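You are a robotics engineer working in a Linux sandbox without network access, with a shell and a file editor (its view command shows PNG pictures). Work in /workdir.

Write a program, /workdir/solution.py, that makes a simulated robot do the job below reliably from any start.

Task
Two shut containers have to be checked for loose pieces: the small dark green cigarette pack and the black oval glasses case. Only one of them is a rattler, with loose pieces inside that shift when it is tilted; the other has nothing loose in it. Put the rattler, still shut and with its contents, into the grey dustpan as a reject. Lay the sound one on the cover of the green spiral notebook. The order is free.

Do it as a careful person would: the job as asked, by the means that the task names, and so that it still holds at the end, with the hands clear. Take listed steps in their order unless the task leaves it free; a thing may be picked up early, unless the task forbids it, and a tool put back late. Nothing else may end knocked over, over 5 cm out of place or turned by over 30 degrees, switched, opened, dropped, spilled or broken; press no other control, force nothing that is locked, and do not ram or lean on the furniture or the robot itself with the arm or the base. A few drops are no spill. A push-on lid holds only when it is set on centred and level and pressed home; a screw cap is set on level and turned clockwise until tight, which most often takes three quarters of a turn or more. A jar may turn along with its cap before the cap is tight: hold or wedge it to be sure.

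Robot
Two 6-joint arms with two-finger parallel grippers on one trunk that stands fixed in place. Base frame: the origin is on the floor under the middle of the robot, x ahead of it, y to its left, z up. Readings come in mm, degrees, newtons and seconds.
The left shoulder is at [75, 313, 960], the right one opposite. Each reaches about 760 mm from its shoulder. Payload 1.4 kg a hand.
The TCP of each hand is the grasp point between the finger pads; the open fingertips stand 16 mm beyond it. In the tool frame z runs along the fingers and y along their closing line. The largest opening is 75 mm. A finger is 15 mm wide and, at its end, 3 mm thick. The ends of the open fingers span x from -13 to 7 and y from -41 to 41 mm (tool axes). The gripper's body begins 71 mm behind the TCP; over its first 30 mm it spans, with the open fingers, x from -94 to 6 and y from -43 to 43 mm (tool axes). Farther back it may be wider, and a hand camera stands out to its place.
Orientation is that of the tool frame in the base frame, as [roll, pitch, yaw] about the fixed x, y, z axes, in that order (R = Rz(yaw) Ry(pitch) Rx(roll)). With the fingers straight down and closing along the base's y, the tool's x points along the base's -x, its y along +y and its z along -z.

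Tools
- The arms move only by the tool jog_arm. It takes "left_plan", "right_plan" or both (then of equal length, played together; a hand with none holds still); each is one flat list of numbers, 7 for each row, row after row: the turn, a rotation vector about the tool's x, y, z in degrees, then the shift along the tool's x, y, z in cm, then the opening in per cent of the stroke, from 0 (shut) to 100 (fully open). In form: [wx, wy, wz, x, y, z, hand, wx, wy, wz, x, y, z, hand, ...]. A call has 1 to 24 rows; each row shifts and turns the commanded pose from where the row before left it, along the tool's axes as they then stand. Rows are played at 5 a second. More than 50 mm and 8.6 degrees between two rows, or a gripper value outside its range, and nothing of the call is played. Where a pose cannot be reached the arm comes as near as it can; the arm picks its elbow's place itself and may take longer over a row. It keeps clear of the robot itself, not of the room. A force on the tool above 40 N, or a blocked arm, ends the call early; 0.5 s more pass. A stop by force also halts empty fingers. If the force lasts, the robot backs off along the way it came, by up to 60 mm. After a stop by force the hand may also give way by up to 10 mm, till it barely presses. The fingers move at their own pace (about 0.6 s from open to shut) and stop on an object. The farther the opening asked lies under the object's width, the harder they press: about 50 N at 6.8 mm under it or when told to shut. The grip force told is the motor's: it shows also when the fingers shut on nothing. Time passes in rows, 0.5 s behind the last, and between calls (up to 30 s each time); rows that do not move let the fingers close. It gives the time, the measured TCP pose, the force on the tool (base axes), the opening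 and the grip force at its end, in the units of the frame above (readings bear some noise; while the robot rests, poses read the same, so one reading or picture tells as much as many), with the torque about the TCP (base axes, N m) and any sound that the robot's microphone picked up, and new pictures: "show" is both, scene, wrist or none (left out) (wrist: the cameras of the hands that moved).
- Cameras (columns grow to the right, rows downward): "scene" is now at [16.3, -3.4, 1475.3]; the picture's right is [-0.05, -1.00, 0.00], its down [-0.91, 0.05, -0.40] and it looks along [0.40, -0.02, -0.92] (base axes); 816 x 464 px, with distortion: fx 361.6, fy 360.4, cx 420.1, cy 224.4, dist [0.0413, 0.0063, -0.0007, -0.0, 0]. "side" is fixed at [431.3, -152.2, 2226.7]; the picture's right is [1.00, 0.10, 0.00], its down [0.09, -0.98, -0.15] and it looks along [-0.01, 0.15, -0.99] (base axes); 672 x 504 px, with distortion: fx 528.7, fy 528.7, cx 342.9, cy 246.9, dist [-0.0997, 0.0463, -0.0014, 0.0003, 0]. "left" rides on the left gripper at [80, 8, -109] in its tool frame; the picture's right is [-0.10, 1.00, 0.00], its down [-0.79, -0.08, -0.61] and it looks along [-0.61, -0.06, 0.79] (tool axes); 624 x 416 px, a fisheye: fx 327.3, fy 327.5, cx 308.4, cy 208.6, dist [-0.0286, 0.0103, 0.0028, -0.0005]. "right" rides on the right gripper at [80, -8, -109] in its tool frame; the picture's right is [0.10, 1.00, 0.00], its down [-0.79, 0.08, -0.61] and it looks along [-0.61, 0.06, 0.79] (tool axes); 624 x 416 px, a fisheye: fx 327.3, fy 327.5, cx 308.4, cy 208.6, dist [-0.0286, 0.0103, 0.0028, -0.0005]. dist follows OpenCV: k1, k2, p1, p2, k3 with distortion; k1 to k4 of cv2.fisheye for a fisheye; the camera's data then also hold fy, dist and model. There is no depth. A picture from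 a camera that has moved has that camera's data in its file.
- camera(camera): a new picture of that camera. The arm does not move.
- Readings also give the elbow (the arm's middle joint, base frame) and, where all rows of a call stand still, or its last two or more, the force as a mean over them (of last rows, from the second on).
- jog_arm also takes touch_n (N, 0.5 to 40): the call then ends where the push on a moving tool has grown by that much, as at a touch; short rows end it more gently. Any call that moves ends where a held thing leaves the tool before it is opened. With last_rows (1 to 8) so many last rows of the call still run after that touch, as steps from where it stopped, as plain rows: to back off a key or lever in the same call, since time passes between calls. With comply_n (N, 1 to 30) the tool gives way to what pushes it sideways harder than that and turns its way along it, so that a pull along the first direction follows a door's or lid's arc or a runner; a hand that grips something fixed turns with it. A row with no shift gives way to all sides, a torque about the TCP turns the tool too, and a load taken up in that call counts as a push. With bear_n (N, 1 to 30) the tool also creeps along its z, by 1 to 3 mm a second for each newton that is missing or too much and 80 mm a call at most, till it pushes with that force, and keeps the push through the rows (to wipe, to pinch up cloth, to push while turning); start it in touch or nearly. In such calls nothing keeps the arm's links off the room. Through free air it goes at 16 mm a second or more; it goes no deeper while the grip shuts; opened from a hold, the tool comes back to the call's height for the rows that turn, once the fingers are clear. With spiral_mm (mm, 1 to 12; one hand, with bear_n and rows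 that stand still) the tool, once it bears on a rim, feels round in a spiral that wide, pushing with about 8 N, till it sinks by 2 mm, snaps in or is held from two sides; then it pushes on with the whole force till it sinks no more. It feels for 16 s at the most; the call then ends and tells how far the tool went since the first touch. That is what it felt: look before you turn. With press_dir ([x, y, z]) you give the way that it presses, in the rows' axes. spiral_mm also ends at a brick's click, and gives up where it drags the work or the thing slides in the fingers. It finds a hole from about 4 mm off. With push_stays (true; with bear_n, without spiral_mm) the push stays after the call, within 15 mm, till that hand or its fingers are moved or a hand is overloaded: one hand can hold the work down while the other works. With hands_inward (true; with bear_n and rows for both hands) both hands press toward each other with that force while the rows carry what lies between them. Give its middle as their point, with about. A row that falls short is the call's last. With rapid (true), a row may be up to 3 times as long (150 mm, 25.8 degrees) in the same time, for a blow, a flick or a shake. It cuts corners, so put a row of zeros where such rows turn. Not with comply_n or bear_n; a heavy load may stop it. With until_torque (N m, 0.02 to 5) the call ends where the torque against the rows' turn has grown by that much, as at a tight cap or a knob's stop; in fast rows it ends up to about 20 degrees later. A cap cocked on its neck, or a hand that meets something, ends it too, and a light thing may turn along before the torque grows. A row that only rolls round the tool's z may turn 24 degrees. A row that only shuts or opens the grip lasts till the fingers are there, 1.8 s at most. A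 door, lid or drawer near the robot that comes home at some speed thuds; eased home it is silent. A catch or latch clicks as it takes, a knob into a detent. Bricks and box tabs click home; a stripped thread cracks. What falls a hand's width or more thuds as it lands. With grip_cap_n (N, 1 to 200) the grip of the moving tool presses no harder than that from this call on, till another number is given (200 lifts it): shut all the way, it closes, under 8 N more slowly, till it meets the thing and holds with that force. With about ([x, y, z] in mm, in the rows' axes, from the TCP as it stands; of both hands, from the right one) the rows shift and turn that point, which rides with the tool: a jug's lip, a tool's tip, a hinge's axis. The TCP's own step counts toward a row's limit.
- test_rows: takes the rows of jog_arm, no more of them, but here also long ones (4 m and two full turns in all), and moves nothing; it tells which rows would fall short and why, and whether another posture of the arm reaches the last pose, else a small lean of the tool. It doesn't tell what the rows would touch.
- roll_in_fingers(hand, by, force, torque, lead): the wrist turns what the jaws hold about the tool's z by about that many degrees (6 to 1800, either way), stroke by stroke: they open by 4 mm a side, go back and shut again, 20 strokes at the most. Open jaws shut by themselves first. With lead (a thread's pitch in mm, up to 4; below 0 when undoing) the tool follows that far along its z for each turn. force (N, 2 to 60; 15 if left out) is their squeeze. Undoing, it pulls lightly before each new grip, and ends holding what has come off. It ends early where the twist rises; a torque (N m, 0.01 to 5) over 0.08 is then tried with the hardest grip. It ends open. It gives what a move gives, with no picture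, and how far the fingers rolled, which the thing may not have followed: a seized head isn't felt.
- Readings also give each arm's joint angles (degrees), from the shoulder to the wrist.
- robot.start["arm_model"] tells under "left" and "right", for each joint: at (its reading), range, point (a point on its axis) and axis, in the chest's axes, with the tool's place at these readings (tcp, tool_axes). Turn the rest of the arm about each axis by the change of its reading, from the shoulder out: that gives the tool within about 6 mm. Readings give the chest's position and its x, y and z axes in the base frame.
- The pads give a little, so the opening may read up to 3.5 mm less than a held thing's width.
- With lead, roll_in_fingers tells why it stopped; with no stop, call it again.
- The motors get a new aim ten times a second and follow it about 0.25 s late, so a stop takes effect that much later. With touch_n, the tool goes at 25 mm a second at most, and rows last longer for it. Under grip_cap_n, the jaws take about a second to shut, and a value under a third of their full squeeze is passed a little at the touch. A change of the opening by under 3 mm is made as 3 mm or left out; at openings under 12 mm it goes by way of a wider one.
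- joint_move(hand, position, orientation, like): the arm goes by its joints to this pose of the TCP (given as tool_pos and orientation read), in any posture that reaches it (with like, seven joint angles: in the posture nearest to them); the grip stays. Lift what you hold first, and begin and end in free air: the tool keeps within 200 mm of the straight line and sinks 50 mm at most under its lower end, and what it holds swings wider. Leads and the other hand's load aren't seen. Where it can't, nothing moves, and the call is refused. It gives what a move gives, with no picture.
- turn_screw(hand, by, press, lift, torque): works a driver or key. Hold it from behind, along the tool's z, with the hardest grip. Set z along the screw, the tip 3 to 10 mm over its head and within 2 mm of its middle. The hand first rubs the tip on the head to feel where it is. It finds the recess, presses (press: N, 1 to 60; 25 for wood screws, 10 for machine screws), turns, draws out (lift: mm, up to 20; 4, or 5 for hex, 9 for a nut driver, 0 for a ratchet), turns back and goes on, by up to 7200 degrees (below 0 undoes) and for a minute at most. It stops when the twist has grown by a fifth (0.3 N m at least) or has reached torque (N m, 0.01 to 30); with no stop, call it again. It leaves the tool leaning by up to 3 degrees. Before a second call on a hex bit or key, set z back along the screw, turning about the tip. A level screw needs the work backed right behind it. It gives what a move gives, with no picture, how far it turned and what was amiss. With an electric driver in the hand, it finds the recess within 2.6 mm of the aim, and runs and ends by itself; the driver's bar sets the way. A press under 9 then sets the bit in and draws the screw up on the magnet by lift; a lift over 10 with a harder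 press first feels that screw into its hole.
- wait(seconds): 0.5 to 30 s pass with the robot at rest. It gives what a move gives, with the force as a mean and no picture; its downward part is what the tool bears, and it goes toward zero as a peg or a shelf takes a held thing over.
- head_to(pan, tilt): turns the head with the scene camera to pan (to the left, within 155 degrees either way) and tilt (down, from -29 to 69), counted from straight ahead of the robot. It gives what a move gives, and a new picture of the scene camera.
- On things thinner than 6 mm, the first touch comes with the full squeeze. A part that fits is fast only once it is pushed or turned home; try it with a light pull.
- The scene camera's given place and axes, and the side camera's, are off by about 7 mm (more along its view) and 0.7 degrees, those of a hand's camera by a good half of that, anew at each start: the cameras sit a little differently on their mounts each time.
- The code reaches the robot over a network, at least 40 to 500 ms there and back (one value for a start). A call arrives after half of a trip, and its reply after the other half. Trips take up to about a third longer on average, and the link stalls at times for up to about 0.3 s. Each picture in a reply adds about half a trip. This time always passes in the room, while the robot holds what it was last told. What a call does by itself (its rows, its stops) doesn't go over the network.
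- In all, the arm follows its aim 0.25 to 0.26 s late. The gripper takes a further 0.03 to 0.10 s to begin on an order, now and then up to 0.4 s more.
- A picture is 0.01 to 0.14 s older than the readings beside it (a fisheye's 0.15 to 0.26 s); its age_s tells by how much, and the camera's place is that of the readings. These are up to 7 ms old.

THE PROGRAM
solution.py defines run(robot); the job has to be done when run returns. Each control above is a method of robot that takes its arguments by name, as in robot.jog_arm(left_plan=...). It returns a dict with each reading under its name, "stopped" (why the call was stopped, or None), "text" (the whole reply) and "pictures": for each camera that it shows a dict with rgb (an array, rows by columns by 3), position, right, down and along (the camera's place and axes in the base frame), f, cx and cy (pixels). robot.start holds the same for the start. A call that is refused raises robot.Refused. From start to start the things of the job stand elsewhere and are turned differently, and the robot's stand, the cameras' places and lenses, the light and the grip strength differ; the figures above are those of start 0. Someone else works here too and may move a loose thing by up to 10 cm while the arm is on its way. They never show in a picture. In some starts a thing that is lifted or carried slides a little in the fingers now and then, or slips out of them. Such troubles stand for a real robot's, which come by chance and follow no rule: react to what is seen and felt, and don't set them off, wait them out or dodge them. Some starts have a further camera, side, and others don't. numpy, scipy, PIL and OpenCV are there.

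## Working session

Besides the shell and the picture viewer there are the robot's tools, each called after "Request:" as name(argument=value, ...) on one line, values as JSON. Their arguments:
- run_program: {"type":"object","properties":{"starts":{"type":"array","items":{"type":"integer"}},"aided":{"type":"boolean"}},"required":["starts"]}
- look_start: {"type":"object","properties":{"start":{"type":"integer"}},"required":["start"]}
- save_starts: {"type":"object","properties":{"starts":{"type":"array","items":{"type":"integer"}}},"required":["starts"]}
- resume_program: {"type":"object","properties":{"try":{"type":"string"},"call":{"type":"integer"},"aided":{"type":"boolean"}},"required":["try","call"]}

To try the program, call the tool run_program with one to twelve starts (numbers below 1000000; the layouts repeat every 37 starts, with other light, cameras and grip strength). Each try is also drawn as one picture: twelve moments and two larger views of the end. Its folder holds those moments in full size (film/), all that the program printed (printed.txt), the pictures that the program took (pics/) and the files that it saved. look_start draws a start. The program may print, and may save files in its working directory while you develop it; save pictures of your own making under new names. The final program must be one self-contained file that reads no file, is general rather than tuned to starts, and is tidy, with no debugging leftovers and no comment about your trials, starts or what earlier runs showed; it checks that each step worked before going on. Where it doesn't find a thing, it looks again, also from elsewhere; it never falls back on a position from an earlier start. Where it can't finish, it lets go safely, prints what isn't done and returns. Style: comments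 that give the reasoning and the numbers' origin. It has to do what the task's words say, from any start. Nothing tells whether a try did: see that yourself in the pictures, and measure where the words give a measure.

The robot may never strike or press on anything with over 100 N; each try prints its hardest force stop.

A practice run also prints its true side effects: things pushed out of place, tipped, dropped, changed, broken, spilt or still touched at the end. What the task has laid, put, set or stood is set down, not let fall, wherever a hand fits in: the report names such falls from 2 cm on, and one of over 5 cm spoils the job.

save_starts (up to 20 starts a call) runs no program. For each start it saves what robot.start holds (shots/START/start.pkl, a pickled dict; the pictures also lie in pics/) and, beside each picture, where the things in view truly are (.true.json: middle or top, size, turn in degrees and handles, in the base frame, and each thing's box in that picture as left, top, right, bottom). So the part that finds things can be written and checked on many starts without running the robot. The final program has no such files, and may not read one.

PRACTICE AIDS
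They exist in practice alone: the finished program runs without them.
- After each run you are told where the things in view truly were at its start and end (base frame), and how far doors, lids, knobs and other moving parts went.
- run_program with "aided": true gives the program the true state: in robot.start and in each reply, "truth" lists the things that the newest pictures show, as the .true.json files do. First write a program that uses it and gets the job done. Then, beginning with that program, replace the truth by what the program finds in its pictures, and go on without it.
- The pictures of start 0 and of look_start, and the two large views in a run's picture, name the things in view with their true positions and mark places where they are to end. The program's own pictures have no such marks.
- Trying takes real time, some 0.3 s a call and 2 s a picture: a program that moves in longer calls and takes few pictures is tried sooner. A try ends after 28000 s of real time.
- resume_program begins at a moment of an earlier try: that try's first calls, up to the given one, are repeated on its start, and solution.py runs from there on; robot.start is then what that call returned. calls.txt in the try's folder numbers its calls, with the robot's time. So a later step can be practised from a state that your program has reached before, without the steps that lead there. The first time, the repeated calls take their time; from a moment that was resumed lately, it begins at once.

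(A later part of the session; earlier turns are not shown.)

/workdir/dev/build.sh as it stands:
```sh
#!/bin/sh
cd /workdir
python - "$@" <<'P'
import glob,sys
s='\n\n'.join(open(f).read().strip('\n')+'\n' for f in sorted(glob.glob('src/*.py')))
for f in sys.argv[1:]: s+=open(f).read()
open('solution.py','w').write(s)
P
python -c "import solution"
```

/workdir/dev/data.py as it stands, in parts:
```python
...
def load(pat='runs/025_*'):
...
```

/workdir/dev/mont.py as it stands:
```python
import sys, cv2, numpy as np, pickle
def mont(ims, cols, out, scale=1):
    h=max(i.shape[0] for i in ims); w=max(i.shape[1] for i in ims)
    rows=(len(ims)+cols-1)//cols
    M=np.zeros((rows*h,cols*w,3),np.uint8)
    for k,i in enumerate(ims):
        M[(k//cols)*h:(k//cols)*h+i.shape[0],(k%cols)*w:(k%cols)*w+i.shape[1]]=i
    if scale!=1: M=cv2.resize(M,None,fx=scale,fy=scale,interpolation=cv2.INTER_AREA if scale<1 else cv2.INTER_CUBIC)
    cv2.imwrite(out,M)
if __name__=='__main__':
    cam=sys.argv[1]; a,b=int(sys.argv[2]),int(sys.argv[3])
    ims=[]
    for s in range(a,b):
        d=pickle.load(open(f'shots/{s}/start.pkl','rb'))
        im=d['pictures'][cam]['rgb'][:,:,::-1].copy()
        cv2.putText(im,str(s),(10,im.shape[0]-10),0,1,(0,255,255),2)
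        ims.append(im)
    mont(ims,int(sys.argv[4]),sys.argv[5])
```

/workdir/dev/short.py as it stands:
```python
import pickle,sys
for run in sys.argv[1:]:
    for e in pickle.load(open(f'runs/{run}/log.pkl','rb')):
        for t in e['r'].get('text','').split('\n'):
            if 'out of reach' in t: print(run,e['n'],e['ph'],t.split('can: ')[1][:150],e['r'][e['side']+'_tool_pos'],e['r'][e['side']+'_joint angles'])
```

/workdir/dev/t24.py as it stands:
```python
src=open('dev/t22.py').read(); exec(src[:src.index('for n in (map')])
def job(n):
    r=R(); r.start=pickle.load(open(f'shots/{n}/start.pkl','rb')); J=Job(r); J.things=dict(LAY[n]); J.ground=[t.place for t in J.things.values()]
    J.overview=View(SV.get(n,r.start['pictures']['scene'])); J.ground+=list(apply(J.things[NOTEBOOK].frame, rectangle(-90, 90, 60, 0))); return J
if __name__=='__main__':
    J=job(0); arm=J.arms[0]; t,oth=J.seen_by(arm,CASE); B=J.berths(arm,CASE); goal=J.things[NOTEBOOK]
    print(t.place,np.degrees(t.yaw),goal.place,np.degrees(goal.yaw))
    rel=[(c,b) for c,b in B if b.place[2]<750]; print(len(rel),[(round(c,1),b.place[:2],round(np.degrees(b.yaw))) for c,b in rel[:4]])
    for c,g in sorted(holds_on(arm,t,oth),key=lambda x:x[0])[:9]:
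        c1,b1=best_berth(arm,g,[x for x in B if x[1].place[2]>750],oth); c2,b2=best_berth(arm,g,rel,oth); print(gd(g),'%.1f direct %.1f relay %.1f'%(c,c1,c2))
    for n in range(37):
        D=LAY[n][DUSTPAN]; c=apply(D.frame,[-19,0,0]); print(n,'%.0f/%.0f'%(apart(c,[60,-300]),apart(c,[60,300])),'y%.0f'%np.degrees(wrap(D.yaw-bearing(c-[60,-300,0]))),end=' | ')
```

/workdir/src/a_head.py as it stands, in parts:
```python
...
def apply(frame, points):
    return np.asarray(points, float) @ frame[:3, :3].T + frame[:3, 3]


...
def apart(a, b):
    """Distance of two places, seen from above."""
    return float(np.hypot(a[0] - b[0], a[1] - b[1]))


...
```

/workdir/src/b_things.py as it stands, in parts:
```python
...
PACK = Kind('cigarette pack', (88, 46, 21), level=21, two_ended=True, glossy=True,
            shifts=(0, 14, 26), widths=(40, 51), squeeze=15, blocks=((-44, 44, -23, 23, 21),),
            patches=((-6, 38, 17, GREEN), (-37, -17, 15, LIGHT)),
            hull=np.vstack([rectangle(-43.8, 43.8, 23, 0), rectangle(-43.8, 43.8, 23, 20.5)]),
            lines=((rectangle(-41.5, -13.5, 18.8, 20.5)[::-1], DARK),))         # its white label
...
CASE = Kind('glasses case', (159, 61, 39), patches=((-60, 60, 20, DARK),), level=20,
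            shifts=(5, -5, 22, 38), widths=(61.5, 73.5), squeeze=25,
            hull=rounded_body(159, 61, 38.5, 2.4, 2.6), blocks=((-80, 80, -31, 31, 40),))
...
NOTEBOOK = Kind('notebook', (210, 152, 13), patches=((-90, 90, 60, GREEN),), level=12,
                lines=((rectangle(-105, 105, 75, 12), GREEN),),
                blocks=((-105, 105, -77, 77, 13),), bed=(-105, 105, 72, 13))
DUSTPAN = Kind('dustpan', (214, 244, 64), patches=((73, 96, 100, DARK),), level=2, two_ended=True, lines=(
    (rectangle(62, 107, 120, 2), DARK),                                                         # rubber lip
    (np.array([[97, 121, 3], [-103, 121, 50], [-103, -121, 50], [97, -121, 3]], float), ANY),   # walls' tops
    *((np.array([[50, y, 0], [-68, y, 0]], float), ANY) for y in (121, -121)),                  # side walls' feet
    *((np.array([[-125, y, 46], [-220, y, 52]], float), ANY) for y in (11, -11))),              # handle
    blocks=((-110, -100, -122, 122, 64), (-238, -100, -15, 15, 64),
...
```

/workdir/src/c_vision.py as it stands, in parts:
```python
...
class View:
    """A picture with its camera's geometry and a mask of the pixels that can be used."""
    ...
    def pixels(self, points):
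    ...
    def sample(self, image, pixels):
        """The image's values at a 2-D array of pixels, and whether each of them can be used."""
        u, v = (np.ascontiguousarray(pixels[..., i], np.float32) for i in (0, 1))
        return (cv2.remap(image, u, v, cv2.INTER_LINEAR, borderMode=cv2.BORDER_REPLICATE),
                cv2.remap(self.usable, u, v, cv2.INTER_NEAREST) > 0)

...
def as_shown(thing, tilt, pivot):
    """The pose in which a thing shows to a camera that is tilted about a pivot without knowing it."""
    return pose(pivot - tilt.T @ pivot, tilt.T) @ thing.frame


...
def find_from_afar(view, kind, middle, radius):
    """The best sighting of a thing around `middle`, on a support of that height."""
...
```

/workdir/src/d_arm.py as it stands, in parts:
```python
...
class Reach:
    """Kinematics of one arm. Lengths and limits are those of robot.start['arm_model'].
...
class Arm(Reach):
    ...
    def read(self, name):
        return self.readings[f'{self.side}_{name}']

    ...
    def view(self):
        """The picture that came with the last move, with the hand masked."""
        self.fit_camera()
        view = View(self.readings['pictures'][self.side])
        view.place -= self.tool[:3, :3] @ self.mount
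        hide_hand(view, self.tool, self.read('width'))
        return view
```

```bash
cd /workdir; cat runs/038_start12/trace.txt | cut -c1-200; grep -v "see notebook\|see dustpan\|see case" runs/038_start17/trace.txt | cut -c1-170 | head -70; ls runs/038_start17/pics | head -40; cat dev/lp.py
```

```text
== survey
1 l t2.0 n7 at[146 569 1004] err[-1 1 1] e88 F[-2 -4 -2] w74.9 g0   
2 r t4.8 n11 at[149 -572 1005] err[2 -4 1] e86 F[2 -3 1] w74.9 g0   
   see pack [544 335 743] -63  q0.97 s1.00 [0.0 0.0] TRUE [560 356 753] -155.0 t0
   see case [336 237 743] 74  q1.00 s1.00 [0.0 0.0] TRUE [351 252 763] -106.0 t1
   see notebook [527 134 743] 171  q1.00 s1.00 [0.0 0.0] TRUE [548 146 749] 81.0 t0
   see dustpan [388 -262 743] 86  q0.93 s1.00 [0.0 0.0] TRUE [395 -313 775] 85.0 t0
MODE end
== pick_up pack [544 335 743] -63
4 l t10.2 n12 at[495 424 832] err[-2 -1 4] e79 F[-4 -3 0] w74.9 g0 T[560 356 753] t0  
   see pack [559 357 743] -65  q0.40 s1.00 [-1.2 0.7] TRUE [560 356 753] -155.0 t0
!! pick_up the left hand does not see the cigarette pack where it was
TROUBLE the left hand does not see the cigarette pack where it was
== survey
1 l t2.1 n7 at[147 567 1004] err[-0 -0 0] e88 F[-0 -3 -2] w74.9 g0   
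2 r t5.2 n12 at[146 -570 1004] err[-1 -3 0] e87 F[1 -4 0] w74.9 g0   
   see pack [671 365 743] 175  q0.94 s1.00 [0.0 0.0] TRUE [674 353 753] 85.0 t0
MODE side
== pick_up pack [671 365 743] 175
4 l t10.8 n11 at[593 370 846] err[-3 -1 3] e80 F[-6 -0 0] w74.9 g0 T[674 353 753] t0  
   see pack [669 354 745] 173  q0.99 s1.00 [-1.0 -0.5] TRUE [674 353 753] 85.0 t0
5 l t12.6 n4 at[640 359 816] err[2 1 5] e64 F[-8 -1 1] w74.9 g0 T[674 353 753] t0  
   see pack [669 352 745] 173  q1.00 s1.00 [-1.0 -0.2] TRUE [674 353 753] 85.0 t0
6 l t14.3 n3 at[652 352 786] err[-0 0 5] e58 F[-9 -1 1] w74.9 g0 T[674 353 753] t0  
   see pack [670 352 745] 173  q0.96 s1.00 [-1.2 0.1] TRUE [674 353 753] 85.0 t0
7 l t16.1 n4 at[672 353 765] err[2 1 7] e48 F[1 0 1] w74.9 g0 T[674 353 753] t0  
8 l t19.4 n3 at[672 353 765] err[2 1 6] e48 F[-0 0 2] w45.2 g13 T[674 354 754] t0  
9 l t20.9 n4 at[668 352 841] err[-2 0 -12] e36 F[-7 1 -2] w45.2 g13 T[670 354 829] t2  
slack 0.1907614738592358 [560.         450.         817.11720873]
10 l t26.0 n22 at[561 449 820] err[1 -1 3] e100 F[-2 -3 3] w45.2 g13 T[569 443 820] t88  
11 l t27.6 n2 at[561 449 821] err[1 -1 3] e100 F[0 -0 -1] w49.4 g0 T[567 440 819] t83  
12 l t28.9 n3 at[496 481 812] err[-1 2 -8] e109 F[3 2 -4] w49.4 g0 T[502 473 811] t84  
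13 l t31.0 n7 at[498 481 946] err[1 1 -5] e115 F[4 4 -4] w49.4 g0 T[503 473 945] t84  
== survey
14 l t34.0 n11 at[149 570 1002] err[2 2 -1] e88 F[-1 0 0] w74.9 g0 T[488 413 753] t0 thud 
   see pack [907 -361 743] -22  q0.68 s1.00 [0.0 0.0] TRUE [488 413 753] -57.0 t0
   see pack [496 428 743] 31 UPSET21 q0.44 s1.00 [0.0 0.0] TRUE [488 413 753] -57.0 t0
   see pack [484 399 743] 28 UPSET46 q0.35 s1.00 [0.0 0.0] TRUE [488 413 753] -57.0 t0
   see pack [473 401 743] 108 UPSET88 q0.54 s1.00 [0.0 0.0] TRUE [488 413 753] -57.0 t0
   see pack [742 -446 743] -46  q0.60 s1.00 [0.0 0.0] TRUE [488 413 753] -57.0 t0
   see pack [917 -360 743] -20  q0.71 s1.00 [0.0 0.0] TRUE [488 413 753] -57.0 t0
== pull_in pack [917 -360 743] -20
18 r t46.4 n14 at[801 -360 853] err[8 -9 30] e34 F[-15 2 3] w0.0 g43 T[488 413 753] t0  
   see pack [1005 -449 742] 147  q0.22 s1.00 [-0.1 -0.6] TRUE [488 413 753] -57.0 t0
   see pack [847 -438 742] -176 UPSET21 q0.42 s1.00 [-0.0 0.2] TRUE [488 413 753] -57.0 t0
   see pack [886 -443 742] 178 UPSET46 q0.52 s0.88 [0.5 0.6] TRUE [488 413 753] -57.0 t0
   see pack [1010 -399 748] -25 UPSET88 q0.54 s1.00 [-3.5 3.8] TRUE [488 413 753] -57.0 t0
!! pull_in the pack has been moved
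== recover
== survey
19 r t50.9 n14 at[150 -572 1007] err[3 -5 3] e87 F[2 -3 2] w74.9 g0 T[488 413 753] t0  
   see pack [907 -360 743] -22  q0.68 s1.00 [0.0 0.0] TRUE [488 413 753] -57.0 t0
   see pack [796 -396 743] 55 UPSET21 q0.71 s1.00 [0.0 0.0] TRUE [488 413 753] -57.0 t0
   see pack [784 -389 743] 56 UPSET46 q0.65 s1.00 [0.0 0.0] TRUE [488 413 753] -57.0 t0
   see pack [730 -378 743] 39 UPSET88 q0.50 s1.00 [0.0 0.0] TRUE [488 413 753] -57.0 t0
   see pack [900 -362 743] -25  q0.61 s1.00 [0.0 0.0] TRUE [488 413 753] -57.0 t0
   see pack [917 -360 743] -19  q0.68 s1.00 [0.0 0.0] TRUE [488 413 753] -57.0 t0
== pull_in pack [917 -360 743] -19
23 r t63.8 n14 at[800 -353 849] err[6 -2 26] e34 F[-16 2 4] w0.0 g43 T[488 413 753] t0  
   see pack [1037 -457 742] -33  q0.24 s1.00 [-0.5 -0.9] TRUE [488 413 753] -57.0 t0
   see pack [856 -420 743] 4 UPSET21 q0.39 s1.00 [-0.6 0.1] TRUE [488 413 753] -57.0 t0
   see pack [991 -437 745] -43 UPSET46 q0.36 s1.00 [-0.2 0.6] TRUE [488 413 753] -57.0 t0
   see pack [1013 -411 746] -29 UPSET88 q0.46 s1.00 [-1.8 2.3] TRUE [488 413 753] -57.0 t0
!! pull_in the right hand does not see the cigarette pack where it was
== recover
== survey
24 r t68.2 n14 at[148 -569 1006] err[2 -2 2] e87 F[2 -4 3] w74.9 g0 T[488 413 753] t0  
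   see pack [910 -361 743] -22  q0.68 s1.00 [0.0 0.0] TRUE [488 413 753] -57.0 t0
   see pack [765 -331 743] 9 UPSET21 q0.64 s1.00 [0.0 0.0] TRUE [488 413 753] -57.0 t0
   see pack [780 -375 743] 44 UPSET46 q0.73 s1.00 [0.0 0.0] TRUE [488 413 753] -57.0 t0
   see pack [726 -366 743] 41 UPSET88 q0.50 s1.00 [0.0 0.0] TRUE [488 413 753] -57.0 t0
   see pack [490 426 743] 33  q0.62 s1.00 [0.0 0.0] TRUE [488 413 753] -57.0 t0
   see pack [918 -360 743] -20  q0.70 s1.00 [0.0 0.0] TRUE [488 413 753] -57.0 t0
== pull_in pack [918 -360 743] -20
28 r t81.2 n14 at[792 -352 833] err[-1 -1 10] e38 F[-13 1 1] w0.0 g36 T[488 413 753] t0  
   see pack [1008 -433 746] -100  q0.30 s1.00 [0.3 1.2] TRUE [488 413 753] -57.0 t0
   see pack [830 -416 743] -168 UPSET21 q0.43 s1.00 [-0.1 0.3] TRUE [488 413 753] -57.0 t0
   see pack [1019 -413 748] -27 UPSET46 q0.72 s1.00 [0.5 2.1] TRUE [488 413 753] -57.0 t0
   see pack [982 -398 740] -24 UPSET88 q0.46 s1.00 [-2.2 1.2] TRUE [488 413 753] -57.0 t0
!! pull_in the pack has been moved
== recover
29 r t83.2 n2 at[790 -351 846] err[-3 0 -12] e35 F[9 -2 -3] w0.0 g36 T[488 413 753] t0  
== survey
000_left.json
000_left.png
000_right.json
000_right.png
000_scene.json
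000_scene.png
000_side.json
000_side.png
004_scene.json
004_scene.png
005_left.json
005_left.png
006_left.json
006_left.png
008_left.json
008_left.png
020_scene.json
020_scene.png
021_scene.json
021_scene.png
022_scene.json
022_scene.png
023_right.json
023_right.png
026_scene.json
026_scene.png
027_scene.json
027_scene.png
028_scene.json
028_scene.png
029_right.json
029_right.png
032_scene.json
032_scene.png
033_scene.json
033_scene.png
034_scene.json
034_scene.png
035_right.json
035_right.png
# montage of logged pictures: lp.py RUN n1 n2 ...
import sys,pickle; sys.path.insert(0,'dev')
from mont import *
L=pickle.load(open(f'runs/{sys.argv[1]}/log.pkl','rb')); ims=[]
for n in map(int,sys.argv[2:]):
    for e in L:
        if e['n']==n:
            for c,p in (e['r'].get('pictures') or {}).items():
                im=np.ascontiguousarray(p['rgb'][:,:,::-1]); im=cv2.LUT(im,np.uint8(255*(np.arange(256)/255)**.7))
                if c=='scene': im=np.ascontiguousarray(im[:416,96:720])
                cv2.putText(im,f'{n} {c}',(5,400),0,.7,(0,255,255),2); ims.append(im)
mont(ims,3 if len(ims)>4 else 2,'dev/m1.png')
```

```bash
cd /workdir; python dev/short.py 038_start5; cat runs/038_start5/printed.txt; grep -v "see notebook\|see dustpan\|see pack" runs/038_start5/trace.txt | cut -c1-170 | head -90
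```

```text
Looking again: left arm: it did not get to where it was sent.
Looking again: left arm: it did not get to where it was sent.
Looking again: no arm can take the glasses case to the notebook.
Done: the glasses case lies on the notebook and the cigarette pack lies in the dustpan.
== survey
1 l t2.0 n7 at[147 566 1005] err[0 -1 1] e88 F[-2 -4 -3] w75.0 g0   
2 r t4.8 n11 at[146 -570 999] err[-1 -2 -4] e88 F[2 -4 2] w75.0 g0   
   see case [332 194 743] 165  q0.99 s1.00 [0.0 0.0] TRUE [321 196 763] -15.0 t1
MODE case
== pick_up case [332 194 743] 165
4 l t9.7 n9 at[324 194 859] err[-1 -1 -3] e132 F[4 -1 -0] w75.0 g0 T[321 196 763] t1  
   see case [312 198 739] 167  q0.89 s0.65 [0.2 -0.9] TRUE [321 196 763] -15.0 t1
   strap 1.02
5 l t11.2 n4 at[336 190 821] err[1 -0 2] e134 F[0 0 2] w75.0 g0 T[321 196 763] t1  
   see case [312 198 739] 168  q0.88 s0.68 [0.2 -0.8] TRUE [321 196 763] -15.0 t1
   strap 1.19
6 l t12.6 n3 at[345 186 787] err[1 -0 2] e134 F[-1 0 1] w75.0 g0 T[321 196 763] t1  
   see case [310 199 740] 168  q0.74 s0.68 [0.3 -0.7] TRUE [321 196 763] -15.0 t1
   strap 1.20
7 l t14.1 n4 at[349 185 759] err[-2 0 1] e134 F[-1 0 1] w75.0 g0 T[321 196 763] t1  
8 l t15.6 n5 at[322 192 756] err[7 -1 -1] e142 F[3 -1 -1] w75.0 g0 T[321 196 763] t0  
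9 l t17.4 n3 at[321 193 756] err[6 -0 -1] e142 F[0 -1 1] w68.5 g22 T[320 195 763] t0  
10 l t18.8 n4 at[311 197 845] err[-4 4 -8] e135 F[-1 1 -3] w68.5 g22 T[309 199 850] t3  
slack 0.19025620350717776 [560.         450.         817.17319428]
11 l t24.1 n24 at[559 449 814] err[-1 -1 -3] e89 F[-4 -0 1] w68.5 g23 T[541 443 830] t87  
12 l t25.1 n2 at[560 449 815] err[-0 -1 -2] e89 F[-2 -0 2] w72.5 g0 T[546 487 763] t15  
13 l t26.2 n3 at[539 380 814] err[3 -5 -6] e93 F[3 -0 -4] w72.5 g0 T[547 487 763] t15  
14 l t28.2 n7 at[538 382 945] err[2 -2 -6] e100 F[3 1 -3] w72.5 g0 T[547 487 763] t15  
== survey
15 l t31.8 n15 at[148 570 1001] err[1 2 -2] e88 F[1 3 2] w72.5 g0 T[547 487 763] t15  
   see case [557 483 743] 170  q0.89 s1.00 [0.0 0.0] TRUE [547 487 763] -11.0 t15
   plan left lean 20 shift 5 case [516 76 752] 180
== pick_up case [537 488 739] 170
17 l t36.5 n8 at[441 505 865] err[-1 1 7] e90 F[-0 -0 2] w72.5 g0 T[547 487 763] t15  
   see case [550 479 730] 172  q0.89 s1.00 [-0.3 -0.7] TRUE [547 487 763] -11.0 t15
   strap 0.44
18 l t38.2 n5 at[483 480 802] err[-5 -1 2] e85 F[-8 -3 2] w72.5 g0 T[547 487 763] t15  
   see case [549 482 731] 172  q0.96 s0.97 [-0.4 -0.8] TRUE [547 487 763] -11.0 t15
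   strap 0.84
19 l t39.5 n3 at[497 485 779] err[-4 -1 3] e83 F[-4 -2 1] w72.5 g0 T[547 487 763] t15  
   see case [549 483 733] 172  q0.97 s0.98 [-0.7 -1.1] TRUE [547 487 763] -11.0 t15
   strap 0.95
20 l t41.0 n4 at[506 486 757] err[-3 -0 7] e80 F[-5 -2 4] w72.5 g0 T[547 487 763] t15  
21 l t41.8 n1 at[506 486 757] err[-2 1 10] e80 F[-8 -1 4] w72.5 g0 T[547 487 763] t15  
22 l t43.4 n5 at[512 485 757] err[-33 7 15] e66 F[-15 -2 10] w72.5 g1 T[547 487 763] t15  
23 l t44.4 n2 at[527 482 757] err[0 0 0] e65 F[-17 -1 16] w72.4 g0 T[549 489 763] t13  
!! pick_up left arm: it did not get to where it was sent
== recover
24 l t46.1 n6 at[555 469 835] err[27 -13 -33] e65 F[-3 -0 -3] w75.0 g0 T[553 482 763] t15  
== survey
25 l t48.5 n9 at[161 567 913] err[0 0 0] e110 F[1 4 -1] w75.0 g0 T[553 482 763] t15  
!! survey left arm: it did not get to where it was sent
== recover
== survey
26 l t49.7 n3 at[148 564 1003] err[1 -4 -1] e89 F[-1 -3 -4] w75.0 g0 T[553 482 763] t15  
   see case [925 -327 743] 160  q0.74 s1.00 [0.0 0.0] TRUE [553 482 763] -21.0 t15
   see case [548 455 743] 174 UPSET61 q0.60 s1.00 [0.0 0.0] TRUE [553 482 763] -21.0 t15
== recover
== survey
   see case [563 479 743] 160  q0.91 s1.00 [0.0 0.0] TRUE [553 482 763] -21.0 t15
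   plan left lean 28 shift 5 case [529 67 743] 180
== pick_up case [556 474 730] 160
29 l t57.0 n9 at[538 478 847] err[2 -4 7] e71 F[-3 -2 0] w75.0 g0 T[553 482 763] t15  
   see case [551 474 733] 162  q0.86 s0.74 [-0.7 -0.7] TRUE [553 482 763] -21.0 t15
   strap 0.83
30 l t58.7 n4 at[566 466 807] err[2 -2 6] e68 F[-4 -2 1] w75.0 g0 T[553 482 763] t15  
   see case [550 477 736] 162  q0.81 s0.71 [-0.7 -0.8] TRUE [553 482 763] -21.0 t15
   strap 0.93
31 l t60.0 n3 at[575 461 781] err[-1 -3 6] e65 F[-7 -2 1] w75.0 g0 T[553 482 763] t15  
   see case [547 479 737] 162  q0.82 s0.67 [-0.4 0.1] TRUE [553 482 763] -21.0 t15
   strap 0.96
32 l t61.0 n1 at[578 463 780] err[2 -3 4] e65 F[-2 -1 0] w75.0 g0 T[553 482 763] t15  
33 l t62.3 n4 at[583 462 759] err[-2 -2 5] e64 F[-7 -2 1] w75.0 g0 T[553 482 763] t15  
34 l t63.9 n5 at[566 470 756] err[15 -4 6] e75 F[8 2 -1] w75.0 g0 T[553 482 763] t15  
35 l t65.2 n3 at[565 470 756] err[13 -4 6] e76 F[1 -2 -0] w68.1 g22 T[551 482 763] t14  
36 l t66.6 n4 at[548 467 834] err[-4 -7 -11] e70 F[1 0 -3] w67.9 g21 T[532 480 839] t11  
37 l t69.2 n10 at[541 58 848] err[-3 -6 3] e68 F[1 -2 -2] w67.9 g20 T[518 57 852] t10  
   held [-16.4 5.0 21.9] False TRUE dz 16 t10
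   goals moved False
39 l t70.5 n3 at[541 62 793] err[-2 -5 6] e74 F[-1 0 0] w67.9 g21 T[519 61 796] t11  
   goals moved False
== lower case [524 66 746] 180
41 l t71.4 n1 at[541 61 784] err[-1 -6 6] e75 F[-0 0 1] w67.9 g20 T[519 61 788] t11  
42 l t72.2 n1 at[540 62 774] err[-2 -5 5] e75 F[4 -3 0] w67.9 g20 T[518 62 778] t11  
43 l t72.9 n1 at[542 61 772] err[-0 -5 12] e75 F[-3 2 3] w67.9 g20 T[520 61 776] t10  
44 l t73.7 n1 at[547 59 771] err[5 -7 20] e75 F[1 -1 5] w67.9 g21 T[525 59 776] t10  
45 l t74.5 n1 at[547 60 771] err[-2 -4 8] e73 F[-8 4 2] w67.9 g20 T[524 60 776] t10  
  -> 2.72
46 l t75.4 n2 at[547 60 772] err[-1 -4 8] e74 F[-5 3 2] w75.0 g0 T[524 58 776] t15  
47 l t77.2 n6 at[546 62 854] err[-2 -2 -10] e64 F[-3 0 -3] w75.0 g0 T[524 65 776] t0  
== survey
48 l t80.7 n15 at[147 564 1003] err[-0 -3 -1] e89 F[1 0 -1] w75.0 g0 T[524 65 776] t0  
   see case [542 64 743] 172  q0.92 s1.00 [0.0 0.0] TRUE [524 65 776] -8.0 t0
```

```bash
cd /workdir; python dev/lp.py 038_start17 15 16 17 18 && cp dev/m1.png dev/m2.png; python dev/lp.py 038_start12 3 4
```

```text
(no output)
```

View /workdir/dev/m2.png

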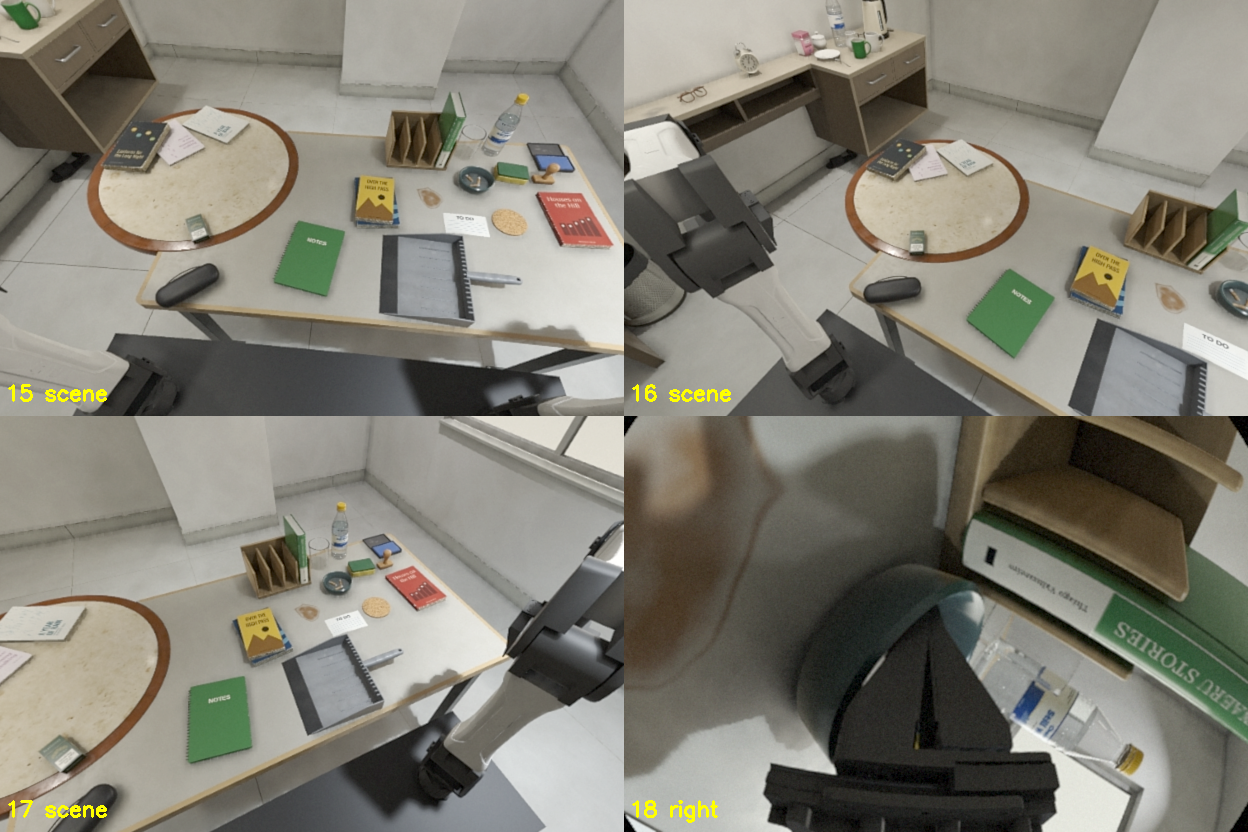

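View /workdir/dev/m1.png

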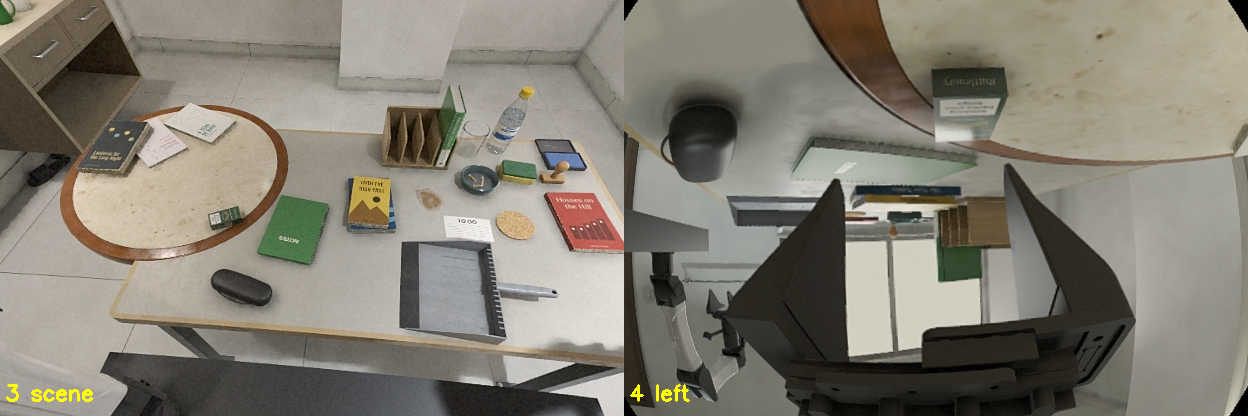

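```bash
cd /workdir; cat > dev/z.py <<'E'
import sys,pickle; sys.path.insert(0,'dev')
from mont import *
L=pickle.load(open('runs/038_start17/log.pkl','rb'))
import importlib; sys.path.insert(0,'.'); import solution as S
ims=[]
for e in L:
    if e['n'] in (3,15,16,17) and 'scene' in (e['r'].get('pictures') or {}):
        p=e['r']['pictures']['scene']; v=S.View(p)
        for pt in ([488,413,753] if e['n']>3 else [674,353,753],[910,-360,753]):
            u,w=v.pixels(pt).astype(int)
            im=p['rgb'][max(w-35,0):w+35,max(u-35,0):u+35,::-1]
            if im.size: ims.append(cv2.resize(im,(350,350),interpolation=cv2.INTER_CUBIC))
mont(ims,4,'dev/m1.png')
E
python dev/z.py; cat dev/t26.py | head -60; cat dev/data.py; ls shots | wc -l
```

```text
src=open('dev/t24.py').read(); exec(src[:src.index("if __name__")])
mid=np.array([400.,40,DESK])
def rk(v,k): s=find_from_afar(v,k,mid,600); return '%.2f%s'%(rank(s),s.thing.place[:2])
L=pickle.load(open('runs/033_start5/log.pkl','rb'))
for e in L:
    if 20<=e['n']<=32 and e['r'].get('pictures'):
        t=[x for x in e['r']['truth'] if 'case' in x['name']][0]
        if e['call']=='head_to': v=View(e['r']['pictures']['scene']); print(e['n'],t['centre'],t['tilt'],[rk(v,k) for k in (CASE,*UPSET[CASE])])
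        elif 'left' in e['r']['pictures']:
            T=tool_of(e['r'],'left'); v=View(e['r']['pictures']['left']); v.place-=T[:3,:3]@e['mount']; hide_hand(v,T,75)
            print(e['n'],'wrist',T[:3,3],[(lambda s:'%.2f%s'%(rank(s),s.thing.place))(find_from_hand(v,Thing(k,np.array([*t['centre'][:2],DESK])+e['offset'],rad(t['yaw'])),T[:3,3])) for k in (CASE,*UPSET[CASE])])
for n in sorted(SV)[:12]:
    out=[]
    for K in (CASE,PACK):
        v=View(SV[n]); a=[rank(find_from_afar(v,k,LAY[n][K].place,60)) for k in (K,*UPSET[K])]
        v.hide(apply(LAY[n][K].frame,K.hull),14); out+=[' '.join('%.2f'%x for x in a),'|']+[rk(v,k) for k in UPSET[K]]+['||']
    print(n,*out,flush=True)
import sys,pickle,glob; sys.path.insert(0,'dev')
import numpy as np, cv2
from mont import mont
def load(pat='runs/025_*'):
    out=[]
    for run in sorted(glob.glob(pat),key=lambda s:int(s.split('start')[1])):
        L=pickle.load(open(run+'/log.pkl','rb'))
        for side,es in L.items():
            for e in es:
                for cam,p in (e['r'].get('pictures') or {}).items():
                    out.append(dict(start=int(run.split('start')[1]),side=side,tag=e['tag'],cam=cam,pic=p,r=e['r'],truth={t['name']:t for t in e['r'].get('truth',[])}))
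    return out
if __name__=='__main__':
    D=load(); tags=sys.argv[1].split(','); scene=sys.argv[2]=='scene'
    ims=[]
    for d in D:
        if d['tag'] in tags and (d['cam']=='scene')==scene:
            im=d['pic']['rgb'][:,:,::-1].copy(); cv2.putText(im,f"{d['start']} {d['tag']}",(5,25),0,.8,(0,255,255),2); ims.append(im)
    mont(ims,int(sys.argv[3]),'dev/m1.png',float(sys.argv[4]))
40
```

View /workdir/dev/m1.png

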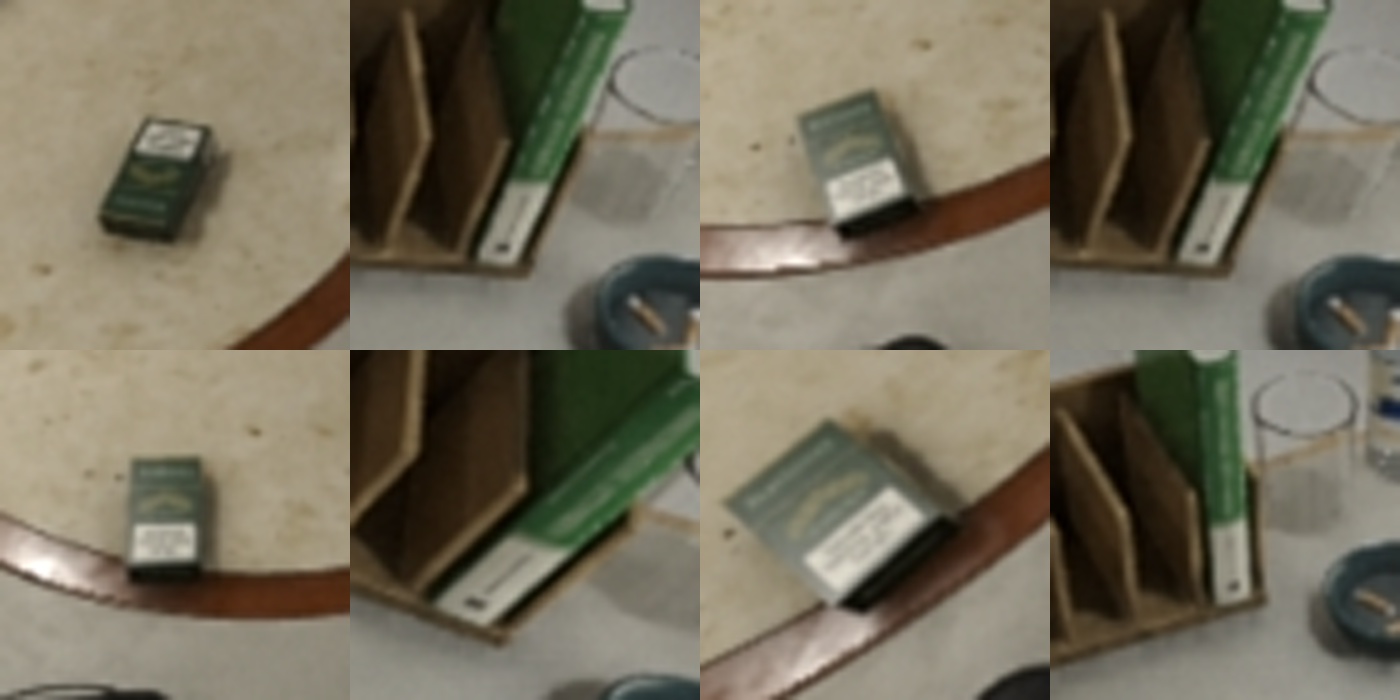

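```bash
cd /workdir; cat dev/t24.py; cat > dev/z2.py <<'E'
src=open('dev/t24.py').read(); exec(src[:src.index("if __name__")])
L=pickle.load(open('runs/038_start17/log.pkl','rb'))
def parts(view,s,pivot=None):
    fr=as_shown(s.thing,s.tilt,view.place if pivot is None else pivot); out=[]
    for spots,c in s.thing.kind.spots():
        px=view.pixels(apply(fr,spots))[None]
        out.append((np.round(view.sample(view.paint,px)[0][...,c].mean(),2),np.round(np.median(view.sample(view.features,px)[0][0],axis=0),2)))
    return out
for e in L:
    if e['n'] in (3,15,16,17) and 'scene' in (e['r'].get('pictures') or {}):
        v=View(e['r']['pictures']['scene'])
        for pt in ([488,423,743] if e['n']>3 else [674,353,743],[910,-360,743]):
            s=find_from_afar(v,PACK,np.array(pt,float),40); print(e['n'],s.thing.place.round(),round(np.degrees(s.thing.yaw)),round(s.quality,2),parts(v,s))
roots=[Reach('left').root,Reach('right').root]
for K in (PACK,CASE,NOTEBOOK,DUSTPAN):
    print(K.name,sorted(round(min(apart(LAY[n][K].place,r) for r in roots)) for n in LAY))
    P=np.array([LAY[n][K].place for n in LAY]); print(P.min(0).round(),P.max(0).round())
E
dev/build.sh; python dev/z2.py
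```

```text
src=open('dev/t22.py').read(); exec(src[:src.index('for n in (map')])
def job(n):
    r=R(); r.start=pickle.load(open(f'shots/{n}/start.pkl','rb')); J=Job(r); J.things=dict(LAY[n]); J.ground=[t.place for t in J.things.values()]
    J.overview=View(SV.get(n,r.start['pictures']['scene'])); J.ground+=list(apply(J.things[NOTEBOOK].frame, rectangle(-90, 90, 60, 0))); return J
if __name__=='__main__':
    J=job(0); arm=J.arms[0]; t,oth=J.seen_by(arm,CASE); B=J.berths(arm,CASE); goal=J.things[NOTEBOOK]
    print(t.place,np.degrees(t.yaw),goal.place,np.degrees(goal.yaw))
    rel=[(c,b) for c,b in B if b.place[2]<750]; print(len(rel),[(round(c,1),b.place[:2],round(np.degrees(b.yaw))) for c,b in rel[:4]])
    for c,g in sorted(holds_on(arm,t,oth),key=lambda x:x[0])[:9]:
        c1,b1=best_berth(arm,g,[x for x in B if x[1].place[2]>750],oth); c2,b2=best_berth(arm,g,rel,oth); print(gd(g),'%.1f direct %.1f relay %.1f'%(c,c1,c2))
    for n in range(37):
        D=LAY[n][DUSTPAN]; c=apply(D.frame,[-19,0,0]); print(n,'%.0f/%.0f'%(apart(c,[60,-300]),apart(c,[60,300])),'y%.0f'%np.degrees(wrap(D.yaw-bearing(c-[60,-300,0]))),end=' | ')
3 [671. 365. 743.] 175 0.94 [(np.float32(0.77), array([1., 0.], dtype=float32)), (np.float32(1.0), array([-0., -0.], dtype=float32))]
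3 [ 908. -361.  743.] 337 0.69 [(np.float32(0.91), array([1., 0.], dtype=float32)), (np.float32(0.71), array([0., 0.], dtype=float32))]
15 [496. 428. 743.] 32 0.5 [(np.float32(0.19), array([0., 0.], dtype=float32)), (np.float32(1.0), array([-0.,  0.], dtype=float32))]
15 [ 907. -361.  743.] 337 0.69 [(np.float32(0.93), array([1., 0.], dtype=float32)), (np.float32(0.72), array([0., 0.], dtype=float32))]
16 [490. 426. 743.] 33 0.58 [(np.float32(0.31), array([0., 0.], dtype=float32)), (np.float32(1.0), array([-0.,  0.], dtype=float32))]
16 [ 901. -362.  743.] 334 0.62 [(np.float32(0.96), array([1., 0.], dtype=float32)), (np.float32(0.71), array([0., 0.], dtype=float32))]
17 [503. 427. 743.] 33 0.48 [(np.float32(0.22), array([0., 0.], dtype=float32)), (np.float32(1.0), array([-0.,  0.], dtype=float32))]
17 [ 917. -360.  743.] 339 0.7 [(np.float32(0.88), array([1., 0.], dtype=float32)), (np.float32(0.78), array([0., 0.], dtype=float32))]
cigarette pack [505, 529, 548, 559, 559, 563, 564, 565, 580, 596, 599, 608, 610, 615, 628, 638, 662, 666, 669, 674, 675, 680, 685, 686, 688, 696, 705, 708, 709, 714, 717, 737, 740, 740, 741, 746, 747]
[563. 183. 743.] [806. 525. 743.]
glasses case [243, 253, 261, 264, 264, 266, 272, 276, 278, 281, 285, 288, 290, 295, 298, 300, 306, 311, 318, 318, 327, 328, 329, 330, 332, 337, 339, 339, 340, 360, 361, 371, 377, 387, 398, 405, 436]
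[265.  56. 743.] [496. 375. 743.]
notebook [417, 432, 439, 446, 460, 463, 471, 485, 485, 492, 493, 505, 512, 523, 523, 525, 525, 531, 535, 536, 538, 547, 550, 550, 555, 575, 576, 582, 585, 586, 593, 596, 601, 610, 632, 635, 642]
[422. -35. 743.] [667. 146. 743.]
dustpan [300, 314, 318, 318, 320, 321, 344, 344, 345, 347, 348, 354, 363, 363, 366, 366, 366, 366, 376, 376, 378, 380, 381, 386, 386, 391, 393, 395, 398, 415, 416, 416, 419, 424, 424, 424, 744]
[ 355. -388.  743.] [ 803. -175.  743.]
```

Request:
save_starts(starts=[100,101,102,103,104,105,106,107,108,109,110,111,112,113,114,115,116,117,118,119])

```text
shots/100: start.pkl, pics/000_scene.true.json, pics/000_right.true.json, pics/000_left.true.json, pics/000_side.true.json
shots/101: start.pkl, pics/000_scene.true.json, pics/000_right.true.json, pics/000_left.true.json, pics/000_side.true.json
shots/102: start.pkl, pics/000_scene.true.json, pics/000_right.true.json, pics/000_left.true.json, pics/000_side.true.json
shots/103: start.pkl, pics/000_scene.true.json, pics/000_right.true.json, pics/000_left.true.json, pics/000_side.true.json
shots/104: start.pkl, pics/000_scene.true.json, pics/000_right.true.json, pics/000_left.true.json, pics/000_side.true.json
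shots/105: start.pkl, pics/000_scene.true.json, pics/000_right.true.json, pics/000_left.true.json, pics/000_side.true.json
shots/106: start.pkl, pics/000_scene.true.json, pics/000_right.true.json, pics/000_left.true.json, pics/000_side.true.json
shots/107: start.pkl, pics/000_scene.true.json, pics/000_right.true.json, pics/000_left.true.json, pics/000_side.true.json
shots/108: start.pkl, pics/000_scene.true.json, pics/000_right.true.json, pics/000_left.true.json, pics/000_side.true.json
shots/109: start.pkl, pics/000_scene.true.json, pics/000_right.true.json, pics/000_left.true.json, pics/000_side.true.json
shots/110: start.pkl, pics/000_scene.true.json, pics/000_right.true.json, pics/000_left.true.json, pics/000_side.true.json
shots/111: start.pkl, pics/000_scene.true.json, pics/000_right.true.json, pics/000_left.true.json, pics/000_side.true.json
shots/112: start.pkl, pics/000_scene.true.json, pics/000_right.true.json, pics/000_left.true.json, pics/000_side.true.json
shots/113: start.pkl, pics/000_scene.true.json, pics/000_right.true.json, pics/000_left.true.json, pics/000_side.true.json
shots/114: start.pkl, pics/000_scene.true.json, pics/000_right.true.json, pics/000_left.true.json, pics/000_side.true.json
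shots/115: start.pkl, pics/000_scene.true.json, pics/000_right.true.json, pics/000_left.true.json, pics/000_side.true.json
shots/116: start.pkl, pics/000_scene.true.json, pics/000_right.true.json, pics/000_left.true.json, pics/000_side.true.json
shots/117: start.pkl, pics/000_scene.true.json, pics/000_right.true.json, pics/000_left.true.json, pics/000_side.true.json
shots/118: start.pkl, pics/000_scene.true.json, pics/000_right.true.json, pics/000_left.true.json, pics/000_side.true.json
shots/119: start.pkl, pics/000_scene.true.json, pics/000_right.true.json, pics/000_left.true.json, pics/000_side.true.json
```

```bash
cd /workdir; sed -i 's/out.append((np.round.*/out.append("%.2f d%.2f g%.2f"%(view.sample(view.paint,px)[0][...,c].mean(),*np.median(view.sample(view.features,px)[0][0],axis=0)))/' dev/z2.py; python dev/z2.py | head -8; cat dev/t22.py | head -30; cat dev/lay.py; python - <<'E'
import sys; sys.path.insert(0,'dev')
from mont import *
ims=[]
for n in range(100,120):
    im=cv2.imread(f'shots/{n}/pics/000_scene.png')[:230,60:460].copy(); cv2.putText(im,str(n),(5,20),0,.6,(0,255,255),2); ims.append(im)
mont(ims,4,'dev/m1.png')
E
```

```text
3 [671. 365. 743.] 175 0.94 ['0.77 d0.88 g0.15', '1.00 d-0.02 g-0.00']
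3 [ 908. -361.  743.] 337 0.69 ['0.91 d0.76 g0.32', '0.71 d0.39 g0.01']
15 [496. 428. 743.] 32 0.5 ['0.19 d0.30 g0.06', '1.00 d-0.27 g0.00']
15 [ 907. -361.  743.] 337 0.69 ['0.93 d0.81 g0.32', '0.72 d0.41 g0.01']
16 [490. 426. 743.] 33 0.58 ['0.31 d0.39 g0.08', '1.00 d-0.15 g0.01']
16 [ 901. -362.  743.] 334 0.62 ['0.96 d0.87 g0.32', '0.71 d0.29 g0.02']
17 [503. 427. 743.] 33 0.48 ['0.22 d0.38 g0.07', '1.00 d-0.21 g0.00']
17 [ 917. -360.  743.] 339 0.7 ['0.88 d0.80 g0.27', '0.78 d0.41 g0.00']
# offline: plans for all layouts with a fake robot
import sys,pickle,time; sys.path.insert(0,'dev')
exec(open('dev/lay.py').read())
for f in 'e_plan f_hand g_job'.split(): exec(open(f'src/{f}.py').read())
np.set_printoptions(precision=0,suppress=True,linewidth=200)
def gd(g): return 'l%.0f s%.0f'%(np.degrees(np.arccos(-g[2,2])),np.hypot(g[0,3],g[1,3]))
class R: pass
SV=pickle.load(open('dev/surveys.pkl','rb'))
for n in (map(int,sys.argv[1:]) if sys.argv[1:] else range(37)):
    r=R(); r.start=pickle.load(open(f'shots/{n}/start.pkl','rb')); J=Job(r); J.things=dict(LAY[n]); J.ground=[t.place for t in J.things.values()]
    v=View(SV.get(n,r.start['pictures']['scene'])); out=[]; t0=time.process_time()
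    for it in range(9):
        J.overview=v; J.known_berths.clear(); J.ground+=list(apply(J.things[NOTEBOOK].frame, rectangle(-90, 90, 60, 0)))
        arm=J.nearest_arm(J.things[PACK]); pack,oth=J.seen_by(arm,PACK); m=J.missing()
        if not m: break
        if PACK in m and apart(pack.place,arm.root)>540 and not any(c<3.5 for c,_ in holds_on(arm,pack,oth)):
            p=best_stroke(arm,pack,oth,np.eye(3),J.chance)
            if p is None: out.append('NOSTROKE'); break
            a,b=[complex(*apply(np.linalg.inv(pack.frame)@T,TIP)[:2]) for T in (p[0],p[2])]
            pl,sp=pushed(np.array([a]),np.array([(b-a)/abs(b-a)]),rad(25))[:,int(round(abs(b-a)/2))-1,0]
            J.things[PACK]=Thing(PACK,apply(pack.frame,[pl.real,pl.imag,0]),pack.yaw+np.angle(sp)); out.append('%.0f'%apart(J.things[PACK].place,arm.root)); continue
        k=m[0]
        try: arm,g,b=J.plan(k)
        except Trouble as e: out.append('FAIL '+k.name); break
        oth=J.seen_by(arm,k)[1]; mg=margin(footprint(b),J.things[J.goal_of(k)])
        out.append('%s%s %s %.1f/%.1f %s'%(k.name[0].upper(),arm.side[0],gd(g),strain(arm,J.things[k],g,oth),strain(arm,b,g,oth),'m%.0f'%mg if mg>-20 else str(b.place[:2])))
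        if not J.checks[k].done:
            arm.grip,arm.load=g,k; arm.aim=shifted(J.things[k].frame@g,80*UP)
            try: tilting_poses(arm,.3*J.things[k].place+.7*b.place)
            except Trouble as e: out.append('NOTILT')
exec(open('dev/vt.py').read()); exec(open('src/d_arm.py').read())
def layouts():
    out={}
    for n in range(37):
        t={}
        for f in glob.glob(f'shots/{n}/pics/*.true.json')+glob.glob(f'shots/{n+37}/pics/*.true.json'):
            for x in json.load(open(f))['things']: t[x['name']]=x
        out[n]={k:true_thing(k,t[k.name]) for k in KINDS if k.name in t}
    return out
LAY=layouts()
```

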